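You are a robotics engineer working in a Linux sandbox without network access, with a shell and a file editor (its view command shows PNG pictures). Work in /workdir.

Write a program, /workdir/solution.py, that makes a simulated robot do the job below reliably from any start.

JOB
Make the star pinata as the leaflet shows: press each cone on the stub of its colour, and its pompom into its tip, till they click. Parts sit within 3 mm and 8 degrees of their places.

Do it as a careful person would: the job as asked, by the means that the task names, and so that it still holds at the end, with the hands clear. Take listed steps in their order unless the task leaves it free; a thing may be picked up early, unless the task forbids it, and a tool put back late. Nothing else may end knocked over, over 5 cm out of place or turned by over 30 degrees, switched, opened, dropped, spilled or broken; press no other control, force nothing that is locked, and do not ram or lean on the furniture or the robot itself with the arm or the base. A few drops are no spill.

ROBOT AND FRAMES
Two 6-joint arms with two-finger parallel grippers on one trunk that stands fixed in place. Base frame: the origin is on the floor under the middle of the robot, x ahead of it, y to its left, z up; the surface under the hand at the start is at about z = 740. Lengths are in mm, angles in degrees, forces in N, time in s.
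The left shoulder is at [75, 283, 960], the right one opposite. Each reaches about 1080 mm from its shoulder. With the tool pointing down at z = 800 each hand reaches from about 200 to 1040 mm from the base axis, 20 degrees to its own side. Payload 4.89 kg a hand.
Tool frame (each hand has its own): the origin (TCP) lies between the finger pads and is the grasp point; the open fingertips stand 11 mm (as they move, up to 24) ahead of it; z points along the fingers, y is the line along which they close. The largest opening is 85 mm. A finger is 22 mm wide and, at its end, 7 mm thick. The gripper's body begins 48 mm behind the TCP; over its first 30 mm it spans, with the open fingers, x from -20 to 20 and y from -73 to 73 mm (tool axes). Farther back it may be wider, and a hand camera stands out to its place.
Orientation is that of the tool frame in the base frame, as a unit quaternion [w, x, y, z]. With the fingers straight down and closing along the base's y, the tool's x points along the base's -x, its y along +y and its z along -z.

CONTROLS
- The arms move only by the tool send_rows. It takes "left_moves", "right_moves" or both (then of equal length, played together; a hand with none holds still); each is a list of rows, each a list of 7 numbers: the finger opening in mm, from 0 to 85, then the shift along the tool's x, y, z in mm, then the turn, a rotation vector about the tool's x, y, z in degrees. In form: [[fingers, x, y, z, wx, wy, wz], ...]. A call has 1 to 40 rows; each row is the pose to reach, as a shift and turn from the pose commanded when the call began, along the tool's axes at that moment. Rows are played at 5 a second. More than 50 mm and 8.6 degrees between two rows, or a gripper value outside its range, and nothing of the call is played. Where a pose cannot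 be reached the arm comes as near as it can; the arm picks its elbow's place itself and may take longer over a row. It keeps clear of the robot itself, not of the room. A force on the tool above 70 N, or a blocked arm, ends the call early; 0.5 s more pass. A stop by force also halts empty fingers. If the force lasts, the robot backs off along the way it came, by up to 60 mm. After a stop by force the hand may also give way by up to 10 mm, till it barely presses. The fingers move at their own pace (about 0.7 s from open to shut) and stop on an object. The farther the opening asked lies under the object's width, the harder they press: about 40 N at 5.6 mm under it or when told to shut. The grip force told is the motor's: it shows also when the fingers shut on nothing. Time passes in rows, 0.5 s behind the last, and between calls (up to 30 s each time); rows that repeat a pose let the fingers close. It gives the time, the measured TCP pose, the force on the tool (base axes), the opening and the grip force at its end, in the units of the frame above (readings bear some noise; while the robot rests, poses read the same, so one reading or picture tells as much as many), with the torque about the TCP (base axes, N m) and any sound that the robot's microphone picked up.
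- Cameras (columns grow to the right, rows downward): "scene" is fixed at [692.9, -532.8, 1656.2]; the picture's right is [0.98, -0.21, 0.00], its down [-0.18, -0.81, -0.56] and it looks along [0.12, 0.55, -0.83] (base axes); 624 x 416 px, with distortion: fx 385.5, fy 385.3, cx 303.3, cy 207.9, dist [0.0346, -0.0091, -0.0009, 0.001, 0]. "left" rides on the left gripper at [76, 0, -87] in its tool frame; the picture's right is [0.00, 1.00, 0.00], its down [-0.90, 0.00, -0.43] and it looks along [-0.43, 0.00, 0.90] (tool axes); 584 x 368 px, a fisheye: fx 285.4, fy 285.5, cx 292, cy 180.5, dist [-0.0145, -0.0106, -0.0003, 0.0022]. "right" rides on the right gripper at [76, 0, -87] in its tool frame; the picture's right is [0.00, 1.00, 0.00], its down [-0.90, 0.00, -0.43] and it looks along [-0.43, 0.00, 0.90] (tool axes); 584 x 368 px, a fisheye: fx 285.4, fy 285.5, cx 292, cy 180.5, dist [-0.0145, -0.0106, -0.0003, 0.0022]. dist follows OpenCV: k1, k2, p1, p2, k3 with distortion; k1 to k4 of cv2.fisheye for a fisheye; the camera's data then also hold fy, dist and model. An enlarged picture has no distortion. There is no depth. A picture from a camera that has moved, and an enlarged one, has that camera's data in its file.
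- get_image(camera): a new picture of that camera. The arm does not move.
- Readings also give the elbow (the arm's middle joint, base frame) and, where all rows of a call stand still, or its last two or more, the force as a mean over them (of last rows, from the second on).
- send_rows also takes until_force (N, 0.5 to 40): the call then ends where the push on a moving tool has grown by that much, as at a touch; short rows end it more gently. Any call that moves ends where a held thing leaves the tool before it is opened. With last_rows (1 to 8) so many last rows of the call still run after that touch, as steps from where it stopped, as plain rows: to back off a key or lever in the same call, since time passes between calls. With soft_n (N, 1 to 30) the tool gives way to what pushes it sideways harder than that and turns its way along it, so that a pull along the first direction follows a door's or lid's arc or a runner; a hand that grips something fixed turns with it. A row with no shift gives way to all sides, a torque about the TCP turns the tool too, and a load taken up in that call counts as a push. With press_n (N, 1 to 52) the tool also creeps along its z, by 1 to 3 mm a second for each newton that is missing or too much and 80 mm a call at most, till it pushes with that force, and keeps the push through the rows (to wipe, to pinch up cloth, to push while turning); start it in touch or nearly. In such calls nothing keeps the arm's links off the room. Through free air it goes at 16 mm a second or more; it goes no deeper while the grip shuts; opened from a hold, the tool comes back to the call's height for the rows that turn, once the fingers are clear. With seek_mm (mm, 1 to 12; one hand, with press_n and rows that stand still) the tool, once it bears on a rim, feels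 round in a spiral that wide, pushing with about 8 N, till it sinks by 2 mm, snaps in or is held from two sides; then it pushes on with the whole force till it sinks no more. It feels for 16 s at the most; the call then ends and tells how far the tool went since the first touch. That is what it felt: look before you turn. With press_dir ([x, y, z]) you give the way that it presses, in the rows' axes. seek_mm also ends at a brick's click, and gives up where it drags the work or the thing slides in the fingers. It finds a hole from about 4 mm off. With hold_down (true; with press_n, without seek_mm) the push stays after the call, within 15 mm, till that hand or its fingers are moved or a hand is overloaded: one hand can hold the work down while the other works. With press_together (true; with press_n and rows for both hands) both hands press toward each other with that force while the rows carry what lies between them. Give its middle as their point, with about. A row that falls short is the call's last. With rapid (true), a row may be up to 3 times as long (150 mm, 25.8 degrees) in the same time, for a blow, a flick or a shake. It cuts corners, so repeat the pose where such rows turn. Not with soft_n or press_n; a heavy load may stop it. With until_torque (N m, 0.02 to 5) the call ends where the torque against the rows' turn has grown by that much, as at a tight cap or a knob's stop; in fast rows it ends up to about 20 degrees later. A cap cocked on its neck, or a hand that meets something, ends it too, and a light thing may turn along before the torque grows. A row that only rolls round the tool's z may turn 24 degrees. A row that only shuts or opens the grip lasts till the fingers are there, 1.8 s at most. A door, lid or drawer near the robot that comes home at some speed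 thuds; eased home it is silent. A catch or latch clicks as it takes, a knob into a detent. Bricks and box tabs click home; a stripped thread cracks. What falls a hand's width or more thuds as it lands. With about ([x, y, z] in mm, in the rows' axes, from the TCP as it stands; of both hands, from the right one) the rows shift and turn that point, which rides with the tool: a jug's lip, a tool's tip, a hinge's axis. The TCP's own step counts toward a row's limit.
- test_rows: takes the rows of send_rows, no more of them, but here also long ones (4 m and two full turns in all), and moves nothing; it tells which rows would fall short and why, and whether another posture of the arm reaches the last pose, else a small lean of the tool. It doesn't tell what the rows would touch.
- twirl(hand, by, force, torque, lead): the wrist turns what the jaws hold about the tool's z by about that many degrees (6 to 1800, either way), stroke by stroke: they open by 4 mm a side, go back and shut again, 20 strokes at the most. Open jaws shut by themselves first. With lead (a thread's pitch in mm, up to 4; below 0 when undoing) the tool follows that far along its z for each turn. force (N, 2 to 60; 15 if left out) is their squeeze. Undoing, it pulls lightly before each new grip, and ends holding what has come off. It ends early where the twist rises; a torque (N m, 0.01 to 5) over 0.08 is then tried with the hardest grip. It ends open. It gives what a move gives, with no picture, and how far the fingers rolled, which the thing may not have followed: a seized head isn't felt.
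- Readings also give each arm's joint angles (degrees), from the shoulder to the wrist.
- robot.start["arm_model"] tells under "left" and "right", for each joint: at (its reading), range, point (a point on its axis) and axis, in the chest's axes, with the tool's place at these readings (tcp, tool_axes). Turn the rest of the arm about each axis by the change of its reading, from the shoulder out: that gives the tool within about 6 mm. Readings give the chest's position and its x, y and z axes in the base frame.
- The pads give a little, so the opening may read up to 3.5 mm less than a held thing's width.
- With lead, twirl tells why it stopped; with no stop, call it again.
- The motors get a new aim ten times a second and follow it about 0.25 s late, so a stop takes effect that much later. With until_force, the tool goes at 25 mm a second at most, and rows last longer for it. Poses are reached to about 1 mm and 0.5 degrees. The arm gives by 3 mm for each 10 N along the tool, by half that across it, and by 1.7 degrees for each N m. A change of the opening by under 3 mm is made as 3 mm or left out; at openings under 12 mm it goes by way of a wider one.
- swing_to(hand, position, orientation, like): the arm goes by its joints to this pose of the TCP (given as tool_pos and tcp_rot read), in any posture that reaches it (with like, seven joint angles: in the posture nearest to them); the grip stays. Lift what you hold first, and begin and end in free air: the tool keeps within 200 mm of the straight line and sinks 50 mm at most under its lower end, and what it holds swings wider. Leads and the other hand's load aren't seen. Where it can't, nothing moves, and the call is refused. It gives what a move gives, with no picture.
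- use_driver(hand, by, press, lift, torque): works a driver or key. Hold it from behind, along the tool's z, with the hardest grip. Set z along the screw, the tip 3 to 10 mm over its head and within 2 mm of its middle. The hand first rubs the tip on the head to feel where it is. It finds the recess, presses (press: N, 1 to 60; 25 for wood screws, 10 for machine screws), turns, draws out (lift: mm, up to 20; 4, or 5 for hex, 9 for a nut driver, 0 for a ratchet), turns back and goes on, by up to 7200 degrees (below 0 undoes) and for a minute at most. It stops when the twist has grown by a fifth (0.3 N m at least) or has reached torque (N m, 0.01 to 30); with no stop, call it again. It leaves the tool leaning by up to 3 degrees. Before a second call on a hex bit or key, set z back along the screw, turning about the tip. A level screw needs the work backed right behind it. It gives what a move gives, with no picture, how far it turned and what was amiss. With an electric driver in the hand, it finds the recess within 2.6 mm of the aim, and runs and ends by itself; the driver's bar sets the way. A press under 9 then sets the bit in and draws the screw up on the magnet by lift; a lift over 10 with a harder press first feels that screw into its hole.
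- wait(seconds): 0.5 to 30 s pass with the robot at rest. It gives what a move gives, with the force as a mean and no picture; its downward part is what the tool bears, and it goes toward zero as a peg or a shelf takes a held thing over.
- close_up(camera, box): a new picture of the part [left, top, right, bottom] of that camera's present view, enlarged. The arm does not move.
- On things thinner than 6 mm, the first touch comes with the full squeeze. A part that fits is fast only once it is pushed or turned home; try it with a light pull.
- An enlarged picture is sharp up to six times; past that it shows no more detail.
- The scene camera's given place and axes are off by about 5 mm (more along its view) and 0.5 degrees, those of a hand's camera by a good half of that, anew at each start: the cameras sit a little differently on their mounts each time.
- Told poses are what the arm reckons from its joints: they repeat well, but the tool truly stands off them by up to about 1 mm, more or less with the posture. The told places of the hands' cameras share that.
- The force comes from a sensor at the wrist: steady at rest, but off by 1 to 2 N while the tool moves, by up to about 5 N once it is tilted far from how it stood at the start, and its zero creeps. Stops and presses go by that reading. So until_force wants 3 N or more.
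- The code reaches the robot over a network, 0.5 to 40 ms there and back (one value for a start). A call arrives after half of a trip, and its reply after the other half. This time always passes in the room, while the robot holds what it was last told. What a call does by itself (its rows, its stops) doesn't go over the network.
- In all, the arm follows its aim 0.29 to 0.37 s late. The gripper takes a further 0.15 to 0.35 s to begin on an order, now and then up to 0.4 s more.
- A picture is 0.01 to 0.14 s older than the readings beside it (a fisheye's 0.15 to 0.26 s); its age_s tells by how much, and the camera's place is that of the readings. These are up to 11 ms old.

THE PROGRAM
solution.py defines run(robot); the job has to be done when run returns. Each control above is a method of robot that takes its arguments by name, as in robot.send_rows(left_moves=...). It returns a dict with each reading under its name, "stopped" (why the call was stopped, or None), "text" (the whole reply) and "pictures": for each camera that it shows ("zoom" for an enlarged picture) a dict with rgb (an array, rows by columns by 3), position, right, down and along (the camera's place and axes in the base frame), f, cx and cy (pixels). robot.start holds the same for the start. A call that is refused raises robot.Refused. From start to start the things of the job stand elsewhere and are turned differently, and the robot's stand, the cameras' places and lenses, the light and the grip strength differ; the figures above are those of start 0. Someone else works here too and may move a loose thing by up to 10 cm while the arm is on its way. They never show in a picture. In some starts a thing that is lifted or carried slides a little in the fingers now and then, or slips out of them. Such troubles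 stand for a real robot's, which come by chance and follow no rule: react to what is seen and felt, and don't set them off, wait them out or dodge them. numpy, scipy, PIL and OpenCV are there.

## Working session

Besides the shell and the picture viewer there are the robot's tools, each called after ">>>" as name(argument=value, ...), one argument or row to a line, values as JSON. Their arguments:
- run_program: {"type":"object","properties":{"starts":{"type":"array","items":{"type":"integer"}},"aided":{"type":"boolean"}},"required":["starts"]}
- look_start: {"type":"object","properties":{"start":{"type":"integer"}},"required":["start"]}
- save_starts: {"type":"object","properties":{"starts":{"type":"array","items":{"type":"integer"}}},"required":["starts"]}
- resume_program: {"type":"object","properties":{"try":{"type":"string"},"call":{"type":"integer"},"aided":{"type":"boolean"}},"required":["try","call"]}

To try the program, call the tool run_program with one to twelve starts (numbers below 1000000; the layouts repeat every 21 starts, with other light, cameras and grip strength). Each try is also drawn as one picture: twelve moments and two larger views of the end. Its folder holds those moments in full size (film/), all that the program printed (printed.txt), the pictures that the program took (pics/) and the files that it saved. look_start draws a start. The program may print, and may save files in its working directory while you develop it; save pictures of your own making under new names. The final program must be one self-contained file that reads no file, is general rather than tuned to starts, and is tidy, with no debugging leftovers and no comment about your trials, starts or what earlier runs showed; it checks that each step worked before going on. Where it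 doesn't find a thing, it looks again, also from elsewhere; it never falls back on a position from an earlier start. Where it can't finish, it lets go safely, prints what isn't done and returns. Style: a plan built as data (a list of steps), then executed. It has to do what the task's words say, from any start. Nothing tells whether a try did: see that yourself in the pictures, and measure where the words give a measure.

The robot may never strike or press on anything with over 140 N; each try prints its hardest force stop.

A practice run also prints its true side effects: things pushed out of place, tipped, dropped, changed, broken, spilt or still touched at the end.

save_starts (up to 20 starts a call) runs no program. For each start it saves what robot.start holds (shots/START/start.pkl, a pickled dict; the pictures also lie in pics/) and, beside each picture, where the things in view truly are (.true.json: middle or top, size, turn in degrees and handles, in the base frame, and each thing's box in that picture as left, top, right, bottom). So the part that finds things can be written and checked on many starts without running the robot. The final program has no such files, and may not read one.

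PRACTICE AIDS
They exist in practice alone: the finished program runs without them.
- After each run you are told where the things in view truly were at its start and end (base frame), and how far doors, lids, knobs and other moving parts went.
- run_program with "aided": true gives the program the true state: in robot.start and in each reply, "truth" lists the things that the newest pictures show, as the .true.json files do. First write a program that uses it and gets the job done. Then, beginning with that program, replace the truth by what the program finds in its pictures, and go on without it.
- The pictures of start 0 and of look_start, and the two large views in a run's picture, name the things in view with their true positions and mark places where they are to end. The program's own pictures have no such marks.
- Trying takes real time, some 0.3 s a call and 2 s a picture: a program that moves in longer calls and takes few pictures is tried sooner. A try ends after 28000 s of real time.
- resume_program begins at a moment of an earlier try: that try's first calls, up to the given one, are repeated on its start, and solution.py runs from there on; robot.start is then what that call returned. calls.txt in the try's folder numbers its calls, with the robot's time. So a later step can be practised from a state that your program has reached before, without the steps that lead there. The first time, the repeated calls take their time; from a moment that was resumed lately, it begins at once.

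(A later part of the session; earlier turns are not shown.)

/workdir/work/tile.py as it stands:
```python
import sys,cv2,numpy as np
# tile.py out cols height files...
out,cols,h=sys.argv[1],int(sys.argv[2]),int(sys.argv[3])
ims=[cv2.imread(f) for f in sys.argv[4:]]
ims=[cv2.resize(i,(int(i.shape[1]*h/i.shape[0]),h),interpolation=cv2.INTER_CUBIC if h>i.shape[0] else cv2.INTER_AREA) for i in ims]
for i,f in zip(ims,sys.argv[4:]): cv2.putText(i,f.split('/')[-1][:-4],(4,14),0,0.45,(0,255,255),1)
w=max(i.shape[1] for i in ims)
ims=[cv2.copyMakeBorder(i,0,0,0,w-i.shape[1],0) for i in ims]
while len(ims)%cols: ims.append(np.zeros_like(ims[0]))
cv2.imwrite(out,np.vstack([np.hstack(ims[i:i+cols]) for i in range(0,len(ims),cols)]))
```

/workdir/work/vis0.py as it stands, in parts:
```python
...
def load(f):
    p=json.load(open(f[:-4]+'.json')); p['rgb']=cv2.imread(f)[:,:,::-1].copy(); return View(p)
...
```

```bash
cd /workdir; ls runs/011_start0 runs/011_start0/pics | head -60; head -c 2500 runs/011_start0/calls.txt; python - <<'E'
import pickle
d=pickle.load(open('/workdir/shots/4/start.pkl','rb'))
print(d.keys())
for k,v in d.items():
    if k!='pictures': print(k, str(v)[:600])
print({k:(list(v.keys())) for k,v in d['pictures'].items()})
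E
tail -50 runs/010_start4/printed.txt; cat work/t2.py
```

```text
runs/011_start0:
calls.txt
data.pkl
film
film.png
pics
printed.txt
solution.py

runs/011_start0/pics:
000_left.json
000_left.png
000_right.json
000_right.png
000_scene.json
000_scene.png
003_zoom.json
003_zoom.png
006_zoom.json
006_zoom.png
008_zoom.json
008_zoom.png
011_zoom.json
011_zoom.png
015_zoom.json
015_zoom.png
018_zoom.json
018_zoom.png
021_zoom.json
021_zoom.png
024_zoom.json
024_zoom.png
026_zoom.json
026_zoom.png
029_zoom.json
029_zoom.png
031_zoom.json
031_zoom.png
034_zoom.json
034_zoom.png
039_zoom.json
039_zoom.png
041_zoom.json
041_zoom.png
044_zoom.json
044_zoom.png
046_zoom.json
046_zoom.png
050_zoom.json
050_zoom.png
053_zoom.json
053_zoom.png
056_zoom.json
056_zoom.png
059_zoom.json
059_zoom.png
061_zoom.json
061_zoom.png
064_zoom.json
064_zoom.png
1 2.3 s send_rows
2 4.4 s send_rows
3 4.4 s close_up
4 7.3 s send_rows
5 7.3 s close_up
6 9.6 s send_rows
7 9.6 s close_up
8 13.5 s send_rows
9 13.5 s close_up
10 18.9 s send_rows
11 20.9 s send_rows
12 20.9 s close_up
13 25.1 s send_rows
14 25.1 s close_up
15 26.4 s send_rows
16 29.3 s send_rows
17 29.3 s close_up
18 32.0 s send_rows
19 32.0 s close_up
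20 34.9 s send_rows
21 34.9 s close_up
22 37.6 s send_rows
23 37.6 s close_up
24 40.9 s send_rows
25 41.0 s close_up
26 43.7 s send_rows
27 43.7 s close_up
28 45.0 s send_rows
29 47.7 s send_rows
30 50.1 s send_rows
31 50.1 s close_up
32 53.1 s send_rows
33 53.1 s close_up
34 55.6 s send_rows
35 55.6 s close_up
36 59.5 s send_rows
37 59.5 s close_up
38 64.8 s send_rows
39 66.9 s send_rows
40 66.9 s close_up
41 71.0 s send_rows
42 71.0 s close_up
43 72.3 s send_rows
44 75.2 s send_rows
45 75.2 s close_up
46 77.9 s send_rows
47 77.9 s close_up
48 80.6 s send_rows
49 80.7 s close_up
50 83.4 s send_rows
51 83.4 s close_up
52 86.1 s send_rows
53 86.1 s close_up
54 88.6 s send_rows
55 88.6 s close_up
56 91.3 s send_rows
57 91.3 s close_up
58 94.2 s send_rows
59 94.2 s close_up
60 97.0 s send_rows
61 97.0 s close_up
62 99.7 s send_rows
63 99.7 s close_up
64 102.4 s send_rows
65 102.4 s close_up
66 105.3 s send_rows
67 105.3 s close_up
68 108.0 s send_rows
69 108.0 s close_up
70 109.3 s send_rows
71 112.6 s send_rows
dict_keys(['stopped', 'text', 'clock', 'left_tool_pos', 'left_tcp_rot', 'left_force', 'left_moment', 'left_finger_gap', 'left_gripper_force', 'left_joint angles', 'left_elbow', 'right_tool_pos', 'right_tcp_rot', 'right_force', 'right_moment', 'right_finger_gap', 'right_gripper_force', 'right_joint angles', 'right_elbow', 'chest position', 'chest axes', 'pictures', 'arm_model'])
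stopped None
text clock: 0.0
left_tool_pos: [656.1, 356.2, 1067.0]
left_tcp_rot: [0.0, 0.0, 1.0, 0.0]
left_force: [0.0, 0.0, 0.0]
left_moment: [0.0, 0.0, 0.0]
left_finger_gap: 85.2
left_gripper_force: 0.0
left_joint angles: [-6.8, 13.3, 0.0, 86.2, 99.5, 90.0, -6.8]
left_elbow: [157.9, 425.0, 1374.0]
right_tool_pos: [547.0, -234.7, 1064.6]
right_tcp_rot: [0.001, 0.0, 1.0, 0.0]
right_force: [0.0, 0.0, 0.0]
right_moment: [0.0, 0.0, 0.0]
right_finger_gap: 85.2
right_gripper_force: 0.0
right_joint angles: [5.9, 2.6, 0.0, 98.9, 101.6, 90.0, 5.9]
right_elbow: [77.8, -411.1, 1385.0]
chest position: [-0.2, -0.0, 960.1]

clock 0.0
left_tool_pos [656.1, 356.2, 1067.0]
left_tcp_rot [0.0, 0.0, 1.0, 0.0]
left_force [0.0, 0.0, 0.0]
left_moment [0.0, 0.0, 0.0]
left_finger_gap 85.2
left_gripper_force 0.0
left_joint angles [-6.8, 13.3, 0.0, 86.2, 99.5, 90.0, -6.8]
left_elbow [157.9, 425.0, 1374.0]
right_tool_pos [547.0, -234.7, 1064.6]
right_tcp_rot [0.001, 0.0, 1.0, 0.0]
right_force [0.0, 0.0, 0.0]
right_moment [0.0, 0.0, 0.0]
right_finger_gap 85.2
right_gripper_force 0.0
right_joint angles [5.9, 2.6, 0.0, 98.9, 101.6, 90.0, 5.9]
right_elbow [77.8, -411.1, 1385.0]
chest position [-0.2, -0.0, 960.1]
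chest axes [[1.0, 0.0, 0.0], [0.0, 1.0, 0.0], [0.0, 0.0, 1.0]]
arm_model {'left': {'at': [-6.82, 13.29, 0.0, 86.2, 99.47, 89.99, -6.82], 'range': [[-170.0, 170.0], [-95.0, 112.0], [0.0, 0.0], [2.0, 164.0], [-66.0, 273.0], [-170.0, 170.0], [-175.0, 175.0]], 'point': [[60.0, 420.0, 0.0], [76.4, 283.0, 0.0], [76.4, 283.0, 0.0], [157.8, 424.6, 413.6], [541.7, 470.5, 349.0], [556.8, 344.4, 349.0], [656.1, 356.3, 249.0]], 'axis': [[0.0, 0.0, -1.0], [-0.1187, 0.9929, 0.0], [0.0, 0.0, 0.0], [-0.1187, 0.9929, 0.0], [0.1187, -0.9929, 0.0], [0.9929, 0.1187, -0.0004], [0.0003, 0.0003, 1.0]], 'slides': [False, False, False, False, False, False, False], 'tcp': [656.0, 356.2, 106
{'scene': ['position', 'right', 'down', 'along', 'f', 'cx', 'cy', 'fy', 'dist', 'model', 'age_s', 'rgb'], 'right': ['position', 'right', 'down', 'along', 'f', 'cx', 'cy', 'fy', 'dist', 'model', 'age_s', 'rgb'], 'left': ['position', 'right', 'down', 'along', 'f', 'cx', 'cy', 'fy', 'dist', 'model', 'age_s', 'rgb']}
hold right t 110.9 pos [769.1, 23.3, 914.0] cmd [769.2  23.4 912.5] F [-1.37, -1.32, 0.48] M [0.01, -0.01, 0.02] gap 36.0 35.7 | None []
turned right t 115.7 pos [719.8, 0.3, 913.7] cmd [720.    0.  912.5] F [-1.3, 0.0, 0.9] M [0.11, 0.18, -0.05] gap 36.0 35.8 | None []
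 right t 127.0 pos [723.8, -197.1, 789.3] cmd [ 723.8 -197.1  789.3] F [-0.7, 1.5, 2.3] M [-0.24, 0.06, -0.21] gap 42.5 0.3 | stopped in row 8 (right hand): the force on the tool changed by as much as was asked; the commanded pose now lies on the row's line, as far along as the tool got ["stopped in row 8 (right hand): the force on the tool changed by as much as was asked; the commanded pose now lies on the row's line, as far along as the tool got"]
grip right t 128.2 pos [724.3, -197.6, 790.0] cmd [ 723.8 -197.1  789.3] F [-1.12, 1.08, 2.66] M [-0.27, 0.02, -0.22] gap 25.2 35.8 | None []
 right t 129.9 pos [726.9, -198.3, 811.0] cmd [ 726.5 -198.1  811.2] F [-1.1, 1.8, 1.2] M [-0.21, 0.02, -0.24] gap 25.2 35.5 | None []
 right t 138.0 pos [565.3, -73.3, 920.5] cmd [564.9 -73.  919.9] F [-0.02, 1.1, 1.31] M [-0.13, 0.02, -0.1] gap 24.7 35.8 | None []
 left t 141.3 pos [570.1, 92.1, 977.4] cmd [570.1  92.1 977.4] F [3.2, -3.3, -1.7] M [-0.21, -0.06, -0.17] gap 85.2 0.1 | None ['left hand out of reach, approached as far as the arm can: row 1 (row 1: joint 4 at its end (1 is at the shoulder); short by 32.0 mm and 3.0 degrees)']
exec(open('/workdir/work/lib.py').read())
x=pickle.load(open('work/cal0.pkl','rb')); ERR['left']=x[4:10]; ERR['right']=x[10:16]
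T=D['truth']
def sphere(n):
    k=np.arange(n)+.5; z=1-2*k/n; r=np.sqrt(1-z*z); a=k*2.39996323
    return np.c_[r*np.cos(a),r*np.sin(a),z]
SP=sphere(6000)
def fringe(view,centre,colour):
    """normals, tangents, weights"""
    grey=np.log(view.rgb.max(2)+0.03)
    sc=view.scale(centre)
    g=cv2.GaussianBlur(grey,(0,0),max(0.6,0.10*sc))
    gx,gy=cv2.Scharr(g,-1,1,0),cv2.Scharr(g,-1,0,1)
    J=cv2.GaussianBlur(np.dstack([gx*gx-gy*gy,2*gx*gy,gx*gx+gy*gy]),(0,0),0.3*sc)
    toward=unit(view.camera.p-centre)
    n=SP[SP@toward>0.42]
    pts=centre+n*(BALL-0.4)
    px=view.project(pts)
    ok=(view.sample(cv2.erode(view.mask[colour],np.ones((5,5))),px)>0)&view.sees(pts)
    n,pts,px=n[ok],pts[ok],px[ok]
    j=view.sample(J,px)
    th=0.5*np.arctan2(j[:,1],j[:,0])
    d=np.c_[-np.sin(th),np.cos(th)]
    plane=np.cross(view.rays(px),view.rays(px+d))
    t=np.cross(plane,n); t/=np.linalg.norm(t,axis=1,keepdims=True)
    coh=np.hypot(j[:,0],j[:,1])/(j[:,2]+1e-9)
    w=coh**2*np.minimum(np.sqrt(j[:,2]/np.median(j[:,2])),2)
    return n,t,w
def vote(axes,n,t,w):
    u=axes@t.T; v=axes@np.cross(n,t).T
    c2=(u*u-v*v)/(u*u+v*v+1e-3)
    return (2*c2*c2-1)@w/w.sum()
ims=[]
for col,shots in D['pompom'].items():
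    t=T[col+' pompom']; vs=[mk(s) for s in shots]
    c=np.array(t['centre'],float)+[0,0,7 if t['tilt']==0 else 3.5]
    ball=[(sphere(400)*BALL,col)]
    f=fit_outlines(vs,[ball],lambda x:[Pose(c+x,np.eye(3))],[8,8,8],(8,4,2,1))
    c=c+f.x
    AX=sphere(3000); AX=AX[AX[:,2]>0]
    out=[]
    for sub in [vs[:1],vs[1:],vs]:
        if not sub: continue
        n,tt,w=[np.concatenate(a) for a in zip(*[fringe(v,c,col) for v in sub])]
        s=vote(AX,n,tt,w); a=AX[np.argmax(s)]
        second=s[np.abs(AX@a)<0.85].max()
        from scipy.optimize import minimize
        F=frame(a); r=minimize(lambda x:-vote(unit(F@[x[0],x[1],1])[None],n,tt,w)[0],[0.01,0.01],method='Nelder-Mead'); a=unit(F@[*r.x,1])
        out.append('az %.1f tilt %.1f s %.2f/%.2f'%(azimuth_of(a),angle(a,UP),-r.fun,second))
    print(col,t['centre'],t['tilt'],t['yaw'],c,len(f.gaps[0]),'gap med %.2f sd %.2f'%(np.median(f.gaps[0]),f.gaps[0].std()),out)
    P=Pose(c,frame(a))
    ims+=[draw(v,[P.apply(OUTLINE['pompom']),P.apply(OUTLINE['peg'])])[110:490,130:510] for v in vs]
sheet(ims,5,size=320)
```

View /workdir/runs/010_start4/film.png

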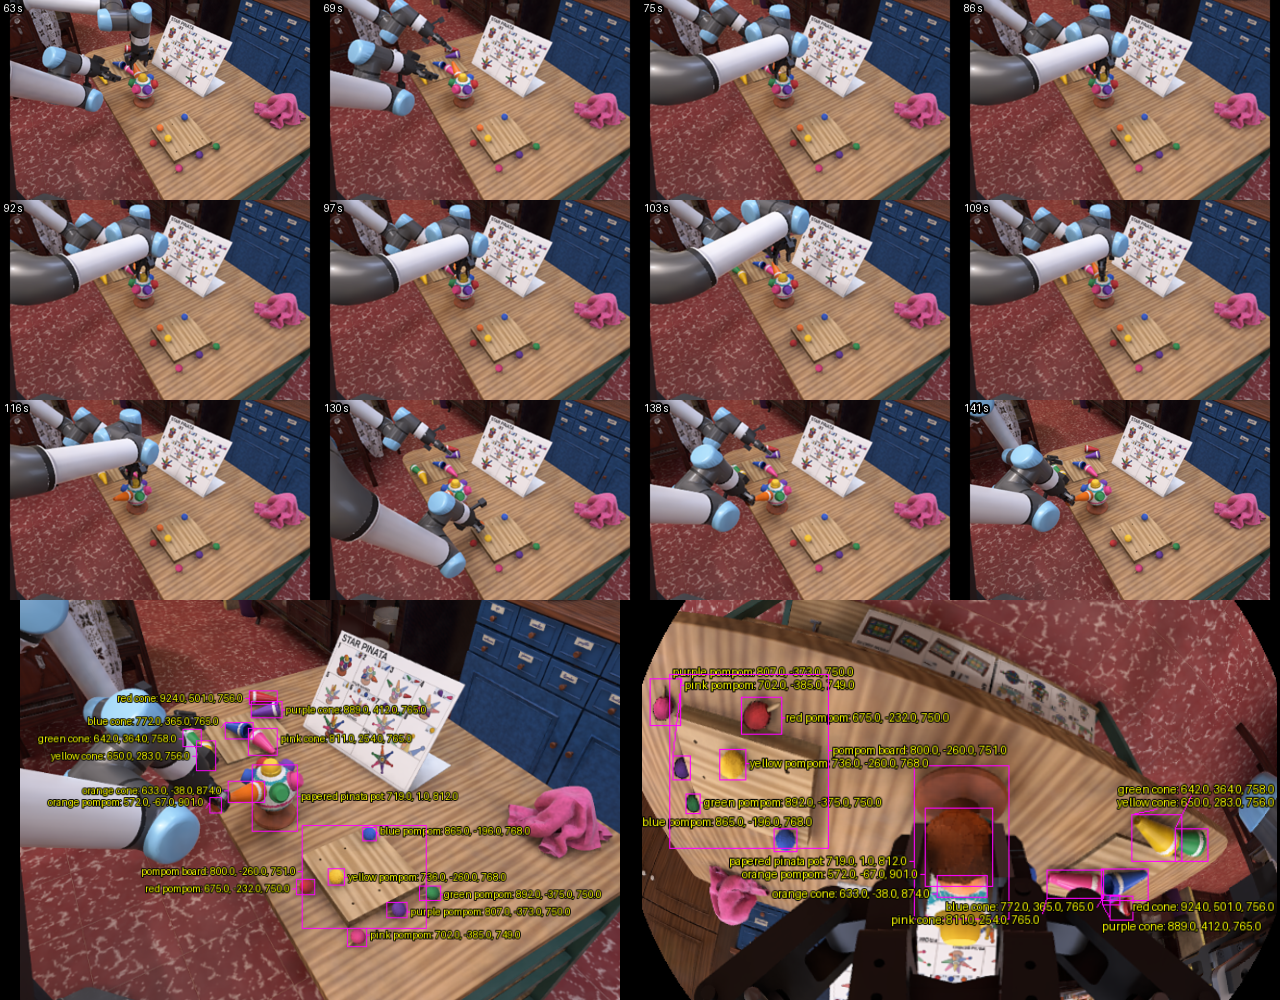

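```bash
cd /workdir; cat runs/009_start4/solution.py | tail -50; cat runs/009_start4/printed.txt | cut -c1-260; ls runs/010_start4/pics runs/009_start4/pics; tail -40 runs/010_start4/solution.py
```

```text
        self.tool = abs((np.array(model["tcp"]) + chest - point[5]) @ np.array(model["tool_axes"][2]))
        self.range = np.array(model["range"], float)

    def solve(self, p, R):
        """Joint angles and joint places for a tool pose in the elbow-up posture, or None."""
        z = R[:, 2]
        w3 = p - self.tool * z
        d = w3 - self.base
        r = math.hypot(d[0], d[1])
        if r < abs(self.offset) + 60:
            return None
        az = math.atan2(d[1], d[0]) - math.asin(self.offset / r)
        ahead = np.array([math.cos(az), math.sin(az), 0.0])
        across = np.array([-ahead[1], ahead[0], 0.0])
        link = np.cross(z, across)
        s = np.linalg.norm(link)
        if s < 1e-3:
            return None
        link /= s
        w2 = w3 - self.wrist * link
        x, h = (w2 - self.base) @ ahead, w2[2] - self.base[2]
        c = (x * x + h * h - self.upper ** 2 - self.fore ** 2) / (2 * self.upper * self.fore)
        if abs(c) > 1:
            return None
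        bend = math.acos(c)
        lift = math.atan2(x, h) - math.atan2(self.fore * math.sin(bend), self.upper + self.fore * c)
        pitch = lift + bend + math.atan2(link[2], link @ ahead)
        pitch = (pitch + math.radians(76)) % (2 * math.pi) - math.radians(76)
        swing = math.atan2(s, -self.side * (z @ across))
        roll = -self.side * math.atan2(np.cross(-link, R[:, 0]) @ z, -link @ R[:, 0])
        q = np.degrees([-self.side * az, lift, 0.0, bend, pitch, swing, roll])
        elbow = self.base + self.elbow_off * across + self.upper * (math.sin(lift) * ahead + math.cos(lift) * UP)
        w1 = w2 + (self.elbow_off - self.offset) * across
        return q, (elbow, w1, w2, w3)
def run(robot):
    st=robot.start
    L=H(robot,'left'); Rr=H(robot,'right')
    c=np.array([769.,24,829.3]); s=heading(85.2,25.2)
    L.move(L.p+[0,100,60])
    R=frame(-s,UP); L.move(c+s*(150+24.5+60),R,g=0)
    Rr.move(Rr.p+[-30,-60,60]); Rr.move([769,24,960],frame([0,0,-1],[0,-1,0]),g=50); o=Rr.move([769,24,912.5],step=15,until_force=8); Rr.info(o)
    o=Rr.move(g=0); Rr.info(o,'hold')
    o=L.move(c+s*(150+24.5+10),step=20,hold=2); L.info(o)
    scene_zoom(robot,c+s*80,130)
    for d in (5,3,1,0,-1,-2,-3,-4,-5,-6,-8,-10,-12,-14,-16):
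        o=L.move(c+s*(150+24.5+d),hold=2); L.info(o,d); Rr.info(o,'      '); print('      s',((np.array(o['left_tool_pos'])-c)@s-174.5).round(1),'push',(np.array(o['left_force'])@s).round(1))
        if 'click' in o['text'] or np.array(o['left_force'])@s>35: break
    print(o['text'], [k for k in o if 'left' not in k and 'right' not in k])
    scene_zoom(robot,c+s*80,130)
    L.move(L.p+s*50,step=15); Rr.move(g=50,hold=2); Rr.move(Rr.p+[0,0,80])
 right t 74.7 pos [769.1, 23.9, 912.5] cmd [769.   24.  912.5] F [-0.1, -0.2, 0.1] M [0.05, 0.01, 0.02] gap 50.4 0.0 | None []
hold right t 76.7 pos [769.3, 23.8, 912.4] cmd [769.   24.  912.5] F [0.06, -0.05, 0.26] M [0.04, 0.02, -0.02] gap 36.5 34.7 | None []
 left t 78.4 pos [783.4, 189.6, 907.9] cmd [783.  190.4 907.9] F [0.67, -1.76, 0.51] M [0.17, 0.14, 0.11] gap 0.0 29.0 | None []
5 left t 79.7 pos [783.0, 185.4, 905.9] cmd [782.6 185.8 905.7] F [0.45, -1.99, 0.62] M [0.2, 0.14, 0.15] gap 0.0 28.9 | None []
       right t 79.7 pos [769.3, 23.8, 912.4] cmd [769.   24.  912.5] F [-0.2, -0.08, 0.23] M [0.05, 0.01, 0.0] gap 36.5 35.5 | None []
      s 4.7 push -1.5
3 left t 80.9 pos [782.7, 183.3, 905.1] cmd [782.4 184.  904.9] F [0.42, -1.98, 0.69] M [0.23, 0.19, 0.14] gap 0.0 29.1 | None []
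       right t 80.9 pos [769.3, 23.8, 912.4] cmd [769.   24.  912.5] F [-0.15, -0.09, 0.2] M [0.02, 0.0, 0.04] gap 36.5 35.4 | None []
      s 2.4 push -1.5
1 left t 82.2 pos [782.8, 181.3, 904.3] cmd [782.3 182.2 904. ] F [0.58, -1.47, 0.27] M [0.11, 0.13, 0.05] gap 0.0 29.4 | None []
       right t 82.2 pos [769.3, 23.8, 912.4] cmd [769.   24.  912.5] F [-0.11, 0.02, 0.23] M [0.03, 0.0, -0.01] gap 36.5 35.5 | None []
      s 0.3 push -1.2
0 left t 83.4 pos [782.8, 181.3, 904.3] cmd [782.2 181.3 903.6] F [0.59, -1.3, 0.19] M [0.15, 0.12, 0.1] gap 0.0 28.9 | None []
       right t 83.4 pos [769.3, 23.8, 912.4] cmd [769.   24.  912.5] F [-0.12, 0.01, 0.14] M [0.05, 0.02, 0.0] gap 36.5 35.3 | None []
      s 0.3 push -1.4
-1 left t 84.6 pos [782.3, 180.6, 903.2] cmd [782.1 180.4 903.2] F [0.79, -1.73, 0.5] M [0.17, 0.19, 0.07] gap 0.0 29.3 | None []
       right t 84.6 pos [769.3, 23.8, 912.4] cmd [769.   24.  912.5] F [-0.13, -0.05, 0.14] M [0.03, 0.01, 0.02] gap 36.5 35.6 | None []
      s -0.8 push -1.2
-2 left t 85.9 pos [782.6, 179.4, 903.3] cmd [782.1 179.5 902.7] F [0.8, -1.27, 0.8] M [0.17, 0.19, 0.08] gap 0.0 28.9 | None []
       right t 85.9 pos [769.3, 23.8, 912.4] cmd [769.   24.  912.5] F [-0.14, -0.13, 0.14] M [0.04, -0.02, 0.01] gap 36.5 35.0 | None []
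      s -1.8 push -0.5
-3 left t 87.1 pos [782.2, 179.4, 902.9] cmd [782.  178.6 902.3] F [1.36, 0.77, 2.1] M [0.17, 0.17, 0.11] gap 0.0 28.9 | None []
       right t 87.1 pos [769.3, 23.8, 912.4] cmd [769.   24.  912.5] F [-0.1, -0.31, 0.14] M [0.04, -0.01, 0.0] gap 36.5 35.7 | None []
      s -2.0 push 1.6
-4 left t 88.4 pos [782.3, 178.9, 903.3] cmd [781.9 177.7 901.9] F [1.49, 2.96, 3.14] M [0.23, 0.2, 0.13] gap 0.0 29.0 | None []
       right t 88.4 pos [769.2, 23.7, 912.4] cmd [769.   24.  912.5] F [-0.12, -0.79, 0.19] M [0.05, -0.05, 0.02] gap 36.5 35.3 | None []
      s -2.3 push 4.0
-5 left t 89.6 pos [782.3, 178.9, 903.3] cmd [781.8 176.8 901.5] F [1.56, 2.91, 3.2] M [0.19, 0.19, 0.1] gap 0.0 29.0 | None []
       right t 89.6 pos [769.2, 23.7, 912.4] cmd [769.   24.  912.5] F [-0.16, -1.17, 0.14] M [0.01, -0.04, 0.02] gap 36.5 35.7 | None []
      s -2.3 push 4.0
-6 left t 90.8 pos [781.9, 178.3, 903.1] cmd [781.8 175.9 901. ] F [2.0, 5.2, 4.4] M [0.2, 0.22, 0.1] gap 0.0 29.4 | None []
       right t 90.8 pos [769.4, 23.7, 912.2] cmd [769.   24.  912.5] F [-0.72, -2.52, 0.26] M [0.03, 0.0, 0.03] gap 36.5 35.5 | None []
      s -3.0 push 7.0
-8 left t 92.1 pos [782.1, 177.3, 903.1] cmd [781.6 174.1 900.2] F [1.71, 7.85, 5.67] M [0.21, 0.15, 0.15] gap 0.0 29.3 | None []
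       right t 92.1 pos [769.1, 22.8, 912.2] cmd [769.   24.  912.5] F [-1.23, -4.48, 0.17] M [-0.02, -0.03, 0.03] gap 36.5 35.2 | None []
      s -3.9 push 9.8
-10 left t 93.3 pos [782.1, 176.3, 903.2] cmd [781.5 172.3 899.3] F [2.45, 9.98, 6.27] M [0.22, 0.19, 0.13] gap 0.0 28.9 | None []
       right t 93.3 pos [769.2, 22.1, 912.4] cmd [769.   24.  912.5] F [-1.92, -6.31, 0.38] M [-0.09, -0.05, 0.04] gap 36.5 35.5 | None []
      s -4.7 push 11.8
-12 left t 94.6 pos [781.8, 175.6, 903.1] cmd [781.3 170.5 898.5] F [3.13, 12.84, 7.39] M [0.21, 0.22, 0.11] gap 0.0 28.9 | None []
       right t 94.6 pos [769.1, 21.3, 912.4] cmd [769.   24.  912.5] F [-2.38, -7.96, 0.52] M [-0.14, -0.06, 0.07] gap 36.5 35.3 | None []
      s -5.4 push 15.0
-14 left t 95.8 pos [781.7, 173.9, 902.4] cmd [781.2 168.7 897.6] F [3.02, 14.25, 8.67] M [0.2, 0.12, 0.17] gap 0.0 29.2 | None ['heard: snap']
       right t 95.8 pos [769.2, 20.5, 912.1] cmd [769.   24.  912.5] F [-2.83, -10.44, 0.75] M [-0.21, 0.01, 0.06] gap 36.5 35.4 | None ['heard: snap']
      s -7.3 push 16.2
-16 left t 97.1 pos [781.7, 173.0, 903.1] cmd [781.  166.9 896.8] F [2.31, 16.58, 10.37] M [0.15, 0.13, 0.14] gap 0.0 28.9 | None []
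       right t 97.1 pos [769.2, 20.0, 912.1] cmd [769.   24.  912.5] F [-2.88, -11.44, 0.65] M [-0.24, -0.07, 0.06] gap 36.5 35.4 | None []
      s -7.8 push 19.8
clock: 97.1
left_tool_pos: [781.7, 173.0, 903.1]
left_tcp_rot: [0.239, 0.908, -0.027, 0.344]
left_force: [2.0, 16.8, 10.6]
left_mean force: [2.31, 16.58, 10.37]
left_moment: [0.15, 0.13, 0.14]
left_finger_gap: 0.0
left_gripper_force: 28.9
left_joint angles: [0.3, 37.4, 0.0, 104.1, 184.9, 63.3, -172.3]
left_elbow: [318.0, 410.9, 1297.8]
right_tool_pos: [769.2, 20.0, 912.1]
right_tcp_rot: [-0.005, -0.706, 0.708, -0.004]
right_force: [-2.9, -11.7, 0.3]
right_mean force: [-2.88, -11.44, 0.65]
right_moment: [-0.24, -0.07, 0.06]
right_finger_gap: 36.5
right_gripper_force: 35.4
right_joint angles: [22.7, 52.8, 0.0, 46.3, 98.8, 90.6, -67.1]
right_elbow: [370.0, -283.2, 1216.8]
left joints allow a turn about the tool's z of: [0.0, -340.0]
chest position: [-0.5, 0.1, 960.1]
chest axes: [[1.0, 0.0, 0.0003], [0.0, 1.0, -0.0001], [-0.0003, 0.0001, 1.0]] ['stopped', 'text', 'clock', 'chest position', 'chest axes', 'pictures']
runs/009_start4/pics:
061_zoom.json
061_zoom.png
071_scene.json
071_scene.png
072_zoom.json
072_zoom.png
091_scene.json
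091_scene.png
092_zoom.json
092_zoom.png

runs/010_start4/pics:
113_zoom.json
113_zoom.png
117_zoom.json
117_zoom.png
121_zoom.json
121_zoom.png
124_zoom.json
124_zoom.png
        link = np.cross(z, across)
        s = np.linalg.norm(link)
        if s < 1e-3:
            return None
        link /= s
        w2 = w3 - self.wrist * link
        x, h = (w2 - self.base) @ ahead, w2[2] - self.base[2]
        c = (x * x + h * h - self.upper ** 2 - self.fore ** 2) / (2 * self.upper * self.fore)
        if abs(c) > 1:
            return None
        bend = math.acos(c)
        lift = math.atan2(x, h) - math.atan2(self.fore * math.sin(bend), self.upper + self.fore * c)
        pitch = lift + bend + math.atan2(link[2], link @ ahead)
        pitch = (pitch + math.radians(76)) % (2 * math.pi) - math.radians(76)
        swing = math.atan2(s, -self.side * (z @ across))
        roll = -self.side * math.atan2(np.cross(-link, R[:, 0]) @ z, -link @ R[:, 0])
        q = np.degrees([-self.side * az, lift, 0.0, bend, pitch, swing, roll])
        elbow = self.base + self.elbow_off * across + self.upper * (math.sin(lift) * ahead + math.cos(lift) * UP)
        w1 = w2 + (self.elbow_off - self.offset) * across
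        return q, (elbow, w1, w2, w3)
def run(robot):
    st=robot.start
    L=H(robot,'left'); Rr=H(robot,'right')
    L.move([560,330,1050],frame([0,-1,-1],[0,0,1]),g=85)
    R0=frame([0,0,-1],heading(150))
    Rr.move([769.2,23.4,960],R0,g=50); o=Rr.move([769.2,23.4,912.5],step=15,until_force=8)
    o=Rr.move(g=0); Rr.info(o,'hold')
    o=Rr.move([720,0,912.5],turn(UP,120)@R0,step=10,astep=6); Rr.info(o,'turned')
    Rr.move(g=50,hold=2); Rr.move(Rr.p+[0,0,80])
    c=np.array([720.,0,829.3]); s=heading(205.2,25.2)
    b=np.array([735,-195,775.5]); th=np.radians(40)
    back=UP*np.cos(th)+heading(200)*np.sin(th); R=frame(-back,UP)
    p=b+back*14
    Rr.move(p+back*100+[0,0,50],R,g=42); Rr.move(p+back*40); o=Rr.move(p,step=10,until_force=8); Rr.info(o)
    o=Rr.move(g=0); Rr.info(o,'grip'); Rr.zoom(b,30)
    o=Rr.move(p+[0,0,25],step=5); Rr.info(o); o=Rr.move(p+[0,0,170]); Rr.zoom(Rr.p+Rr.R[:,2]*14,30)
    n=unit(UP-s*s[2]); back=s*np.cos(th)+n*np.sin(th); R=frame(-back,s)
    at=lambda d: c+s*(58.1+91.8+11+d)+back*14
    Rr.move(at(60)+[0,0,30],R); o=Rr.move(at(22),step=15,hold=2); Rr.info(o); Rr.zoom(c+s*162,35)
    p,Rv=look_pose(c+s*165,[0.42,-0.9,-0.2],220,[0,0,1.]); L.move(p+[0,40,100],Rv); o=L.move(p,Rv,hold=1); L.info(o); L.zoom(c+s*168,38)
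```

```bash
cd /workdir; cat work/t1.py; cat work/t8.py; python - <<'E'
import pickle,numpy as np
np.set_printoptions(precision=2,suppress=True)
print(pickle.load(open('/workdir/work/cal0.pkl','rb')))
E
cat runs/011_start0/pics/003_zoom.json | head -c 1200; python -c "
import cv2;print(cv2.imread('/workdir/runs/011_start0/pics/003_zoom.png').shape)"; cat shots/4/pics/000_scene.true.json | head -c 1500
```

```text
exec(open('/workdir/work/lib.py').read())
T=D['truth']; print(T['papered pinata pot'])
views=[mk(s) for s in D['calib']]
p0=pot_pose(781,20,-39+120+2)
def place(x):
    for v in views: v.correct(x[4:10] if v.side=='left' else x[10:16])
    return [slid(p0,x).shifted(x[3]*UP)]
t=time.time()
fit=fit_outlines(views,[pot_pieces([])],place,[10,10,10,1]+[4,4,4,.4,.4,.4]*2,(8,4,2,1,1))
print(time.time()-t,fit.x,len(fit.gaps[0]),support(fit.gaps[0]),np.median(np.abs(fit.gaps[0])),np.median(fit.gaps[0]))
P=place(fit.x)[0]; print(P.p,azimuth_of(P.R[:,0]))
pickle.dump(fit.x,open('work/cal0.pkl','wb'))
sheet([draw(v,[P.apply(p) for p,_ in pot_pieces([])]) for v in views],4,size=400)
exec(open('/workdir/work/lib.py').read())
x=pickle.load(open('work/cal0.pkl','rb')); ERR['left']=x[4:10]; ERR['right']=x[10:16]
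T=truth(0)
ref={'orange':(-179.5,66),'blue':(0,0),'red':(0,0),'purple':(-99.7,66),'pink':(54.5,66),'green':(161.3,66),'yellow':(0,0)}
ims=[]
for c,shots in D['pompom'].items():
    V=[mk(s) for s in shots]; a0=heading(ref[c][0],90-ref[c][1]); c0=np.array(T[c+' pompom']['centre'])+7*a0
    for vs in ([V[:1],V[1:],V] if len(V)>1 else [V]):
        t=time.time()
        sc,p=find_part(vs,'pompom',c)
        a=find_axis(vs,p.p,c,resting_axes(p.p)); P=Pose(p.p,frame(a))
        body=[(OUTLINE['pompom'],c),(OUTLINE['peg'],None)]
        f=fit_outlines(vs,[body],lambda x:[nudged(P,x)],[2,2,2 if len(vs)>1 else 0.7,4,4],(2,1.5,1)); Q=nudged(P,f.x)
        print(c,len(vs),'%.2f'%sc,p.p-c0,'axis err %.1f'%angle(a,a0),'-> ',Q.p-c0,'%.1f'%angle(Q.z,a0),'%.1fs'%(time.time()-t))
for c,shots in D['cone'].items():
    V=[mk(s) for s in shots]; t=T[c+' cone']
    for vs in ([V[:1],V[1:],V] if len(V)>1 else [V]):
        sc,p=find_part(vs,'cone',c)
        print(c,len(vs),'%.2f'%sc,p.p+45.9*p.z-t['centre'],angle(p.z,UP)-t['tilt'],wrap(azimuth_of(p.z)-t['yaw']+90))
        ims+=[draw(v,[p.apply(OUTLINE['cone'])]) for v in vs] if len(vs)>1 else []
    for c2 in COLOURS:
        sc,p=find_part(V,'cone',c2); t=T[c2+' cone']
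        if p is not None: print('     other',c2,'%.2f'%sc,p.p+45.9*p.z-t['centre'],round(angle(p.z,UP)-t['tilt'],1))
sheet(ims,3,size=500)
[-2.28  2.66 -1.55  1.63  0.71  0.73 -4.16  0.01 -0.07  0.33 -0.63 -1.22
 -3.28 -0.16 -0.43 -0.1 ]
{"position": [595.4, 400.5, 1228.5], "right": [-0.0008, 1.0, -0.0005], "down": [0.8553, 0.0009, 0.5181], "along": [0.5181, -0.0001, -0.8553], "f": 305.1, "cx": 291.8, "cy": 283.5, "age_s": 0.217}(584, 584, 3)
{"time_s": 0.0, "things": [{"name": "papered pinata pot", "centre": [769.0, 32.0, 812.0], "size": [110.0, 110.0, 145.0], "yaw": -35.0, "tilt": 0, "foot_top_z": [740.0, 885.0], "box": [251, 158, 300, 223]}, {"name": "yellow cone", "centre": [650.0, 283.0, 756.0], "size": [45.0, 44.0, 92.0], "yaw": -32.0, "tilt": 100, "foot_top_z": [720.0, 792.0]}, {"name": "red cone", "centre": [924.0, 501.0, 756.0], "size": [45.0, 44.0, 92.0], "yaw": -142.0, "tilt": 100, "foot_top_z": [720.0, 792.0], "box": [238, 94, 267, 108]}, {"name": "blue cone", "centre": [772.0, 365.0, 765.0], "size": [45.0, 44.0, 92.0], "yaw": -157.0, "tilt": 101, "foot_top_z": [735.0, 795.0]}, {"name": "orange cone", "centre": [876.0, 338.0, 765.0], "size": [45.0, 44.0, 92.0], "yaw": 174.0, "tilt": 101, "foot_top_z": [735.0, 795.0], "box": [254, 121, 274, 141]}, {"name": "green cone", "centre": [642.0, 364.0, 758.0], "size": [45.0, 44.0, 92.0], "yaw": -158.0, "tilt": 97, "foot_top_z": [722.0, 794.0]}, {"name": "pink cone", "centre": [811.0, 254.0, 765.0], "size": [45.0, 44.0, 92.0], "yaw": 16.0, "tilt": 101, "foot_top_z": [733.0, 797.0], "box": [248, 134, 262, 158]}, {"name": "purple cone", "centre": [889.0, 412.0, 765.0], "size": [45.0, 44.0, 92.0], "yaw": -116.0, "tilt": 101, "foot_top_z": [735.0, 795.0], "box": [240, 105, 272, 122]}, {"name": "yellow pompom", "centre": [735.0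, -260.0, 768.0], "size": [27.0, 27.0, 41.0], "yaw": -90.0, "tilt": 0, "foot_top_z": [748.0, 789.0], "box": [320, 279, 337, 296]}, {"name": "r
```

```bash
cd /workdir; python work/tile.py work/t.png 2 480 runs/010_start4/pics/121_zoom.png runs/010_start4/pics/124_zoom.png runs/009_start4/pics/061_zoom.png runs/009_start4/pics/092_zoom.png
```

```text
(no output)
```

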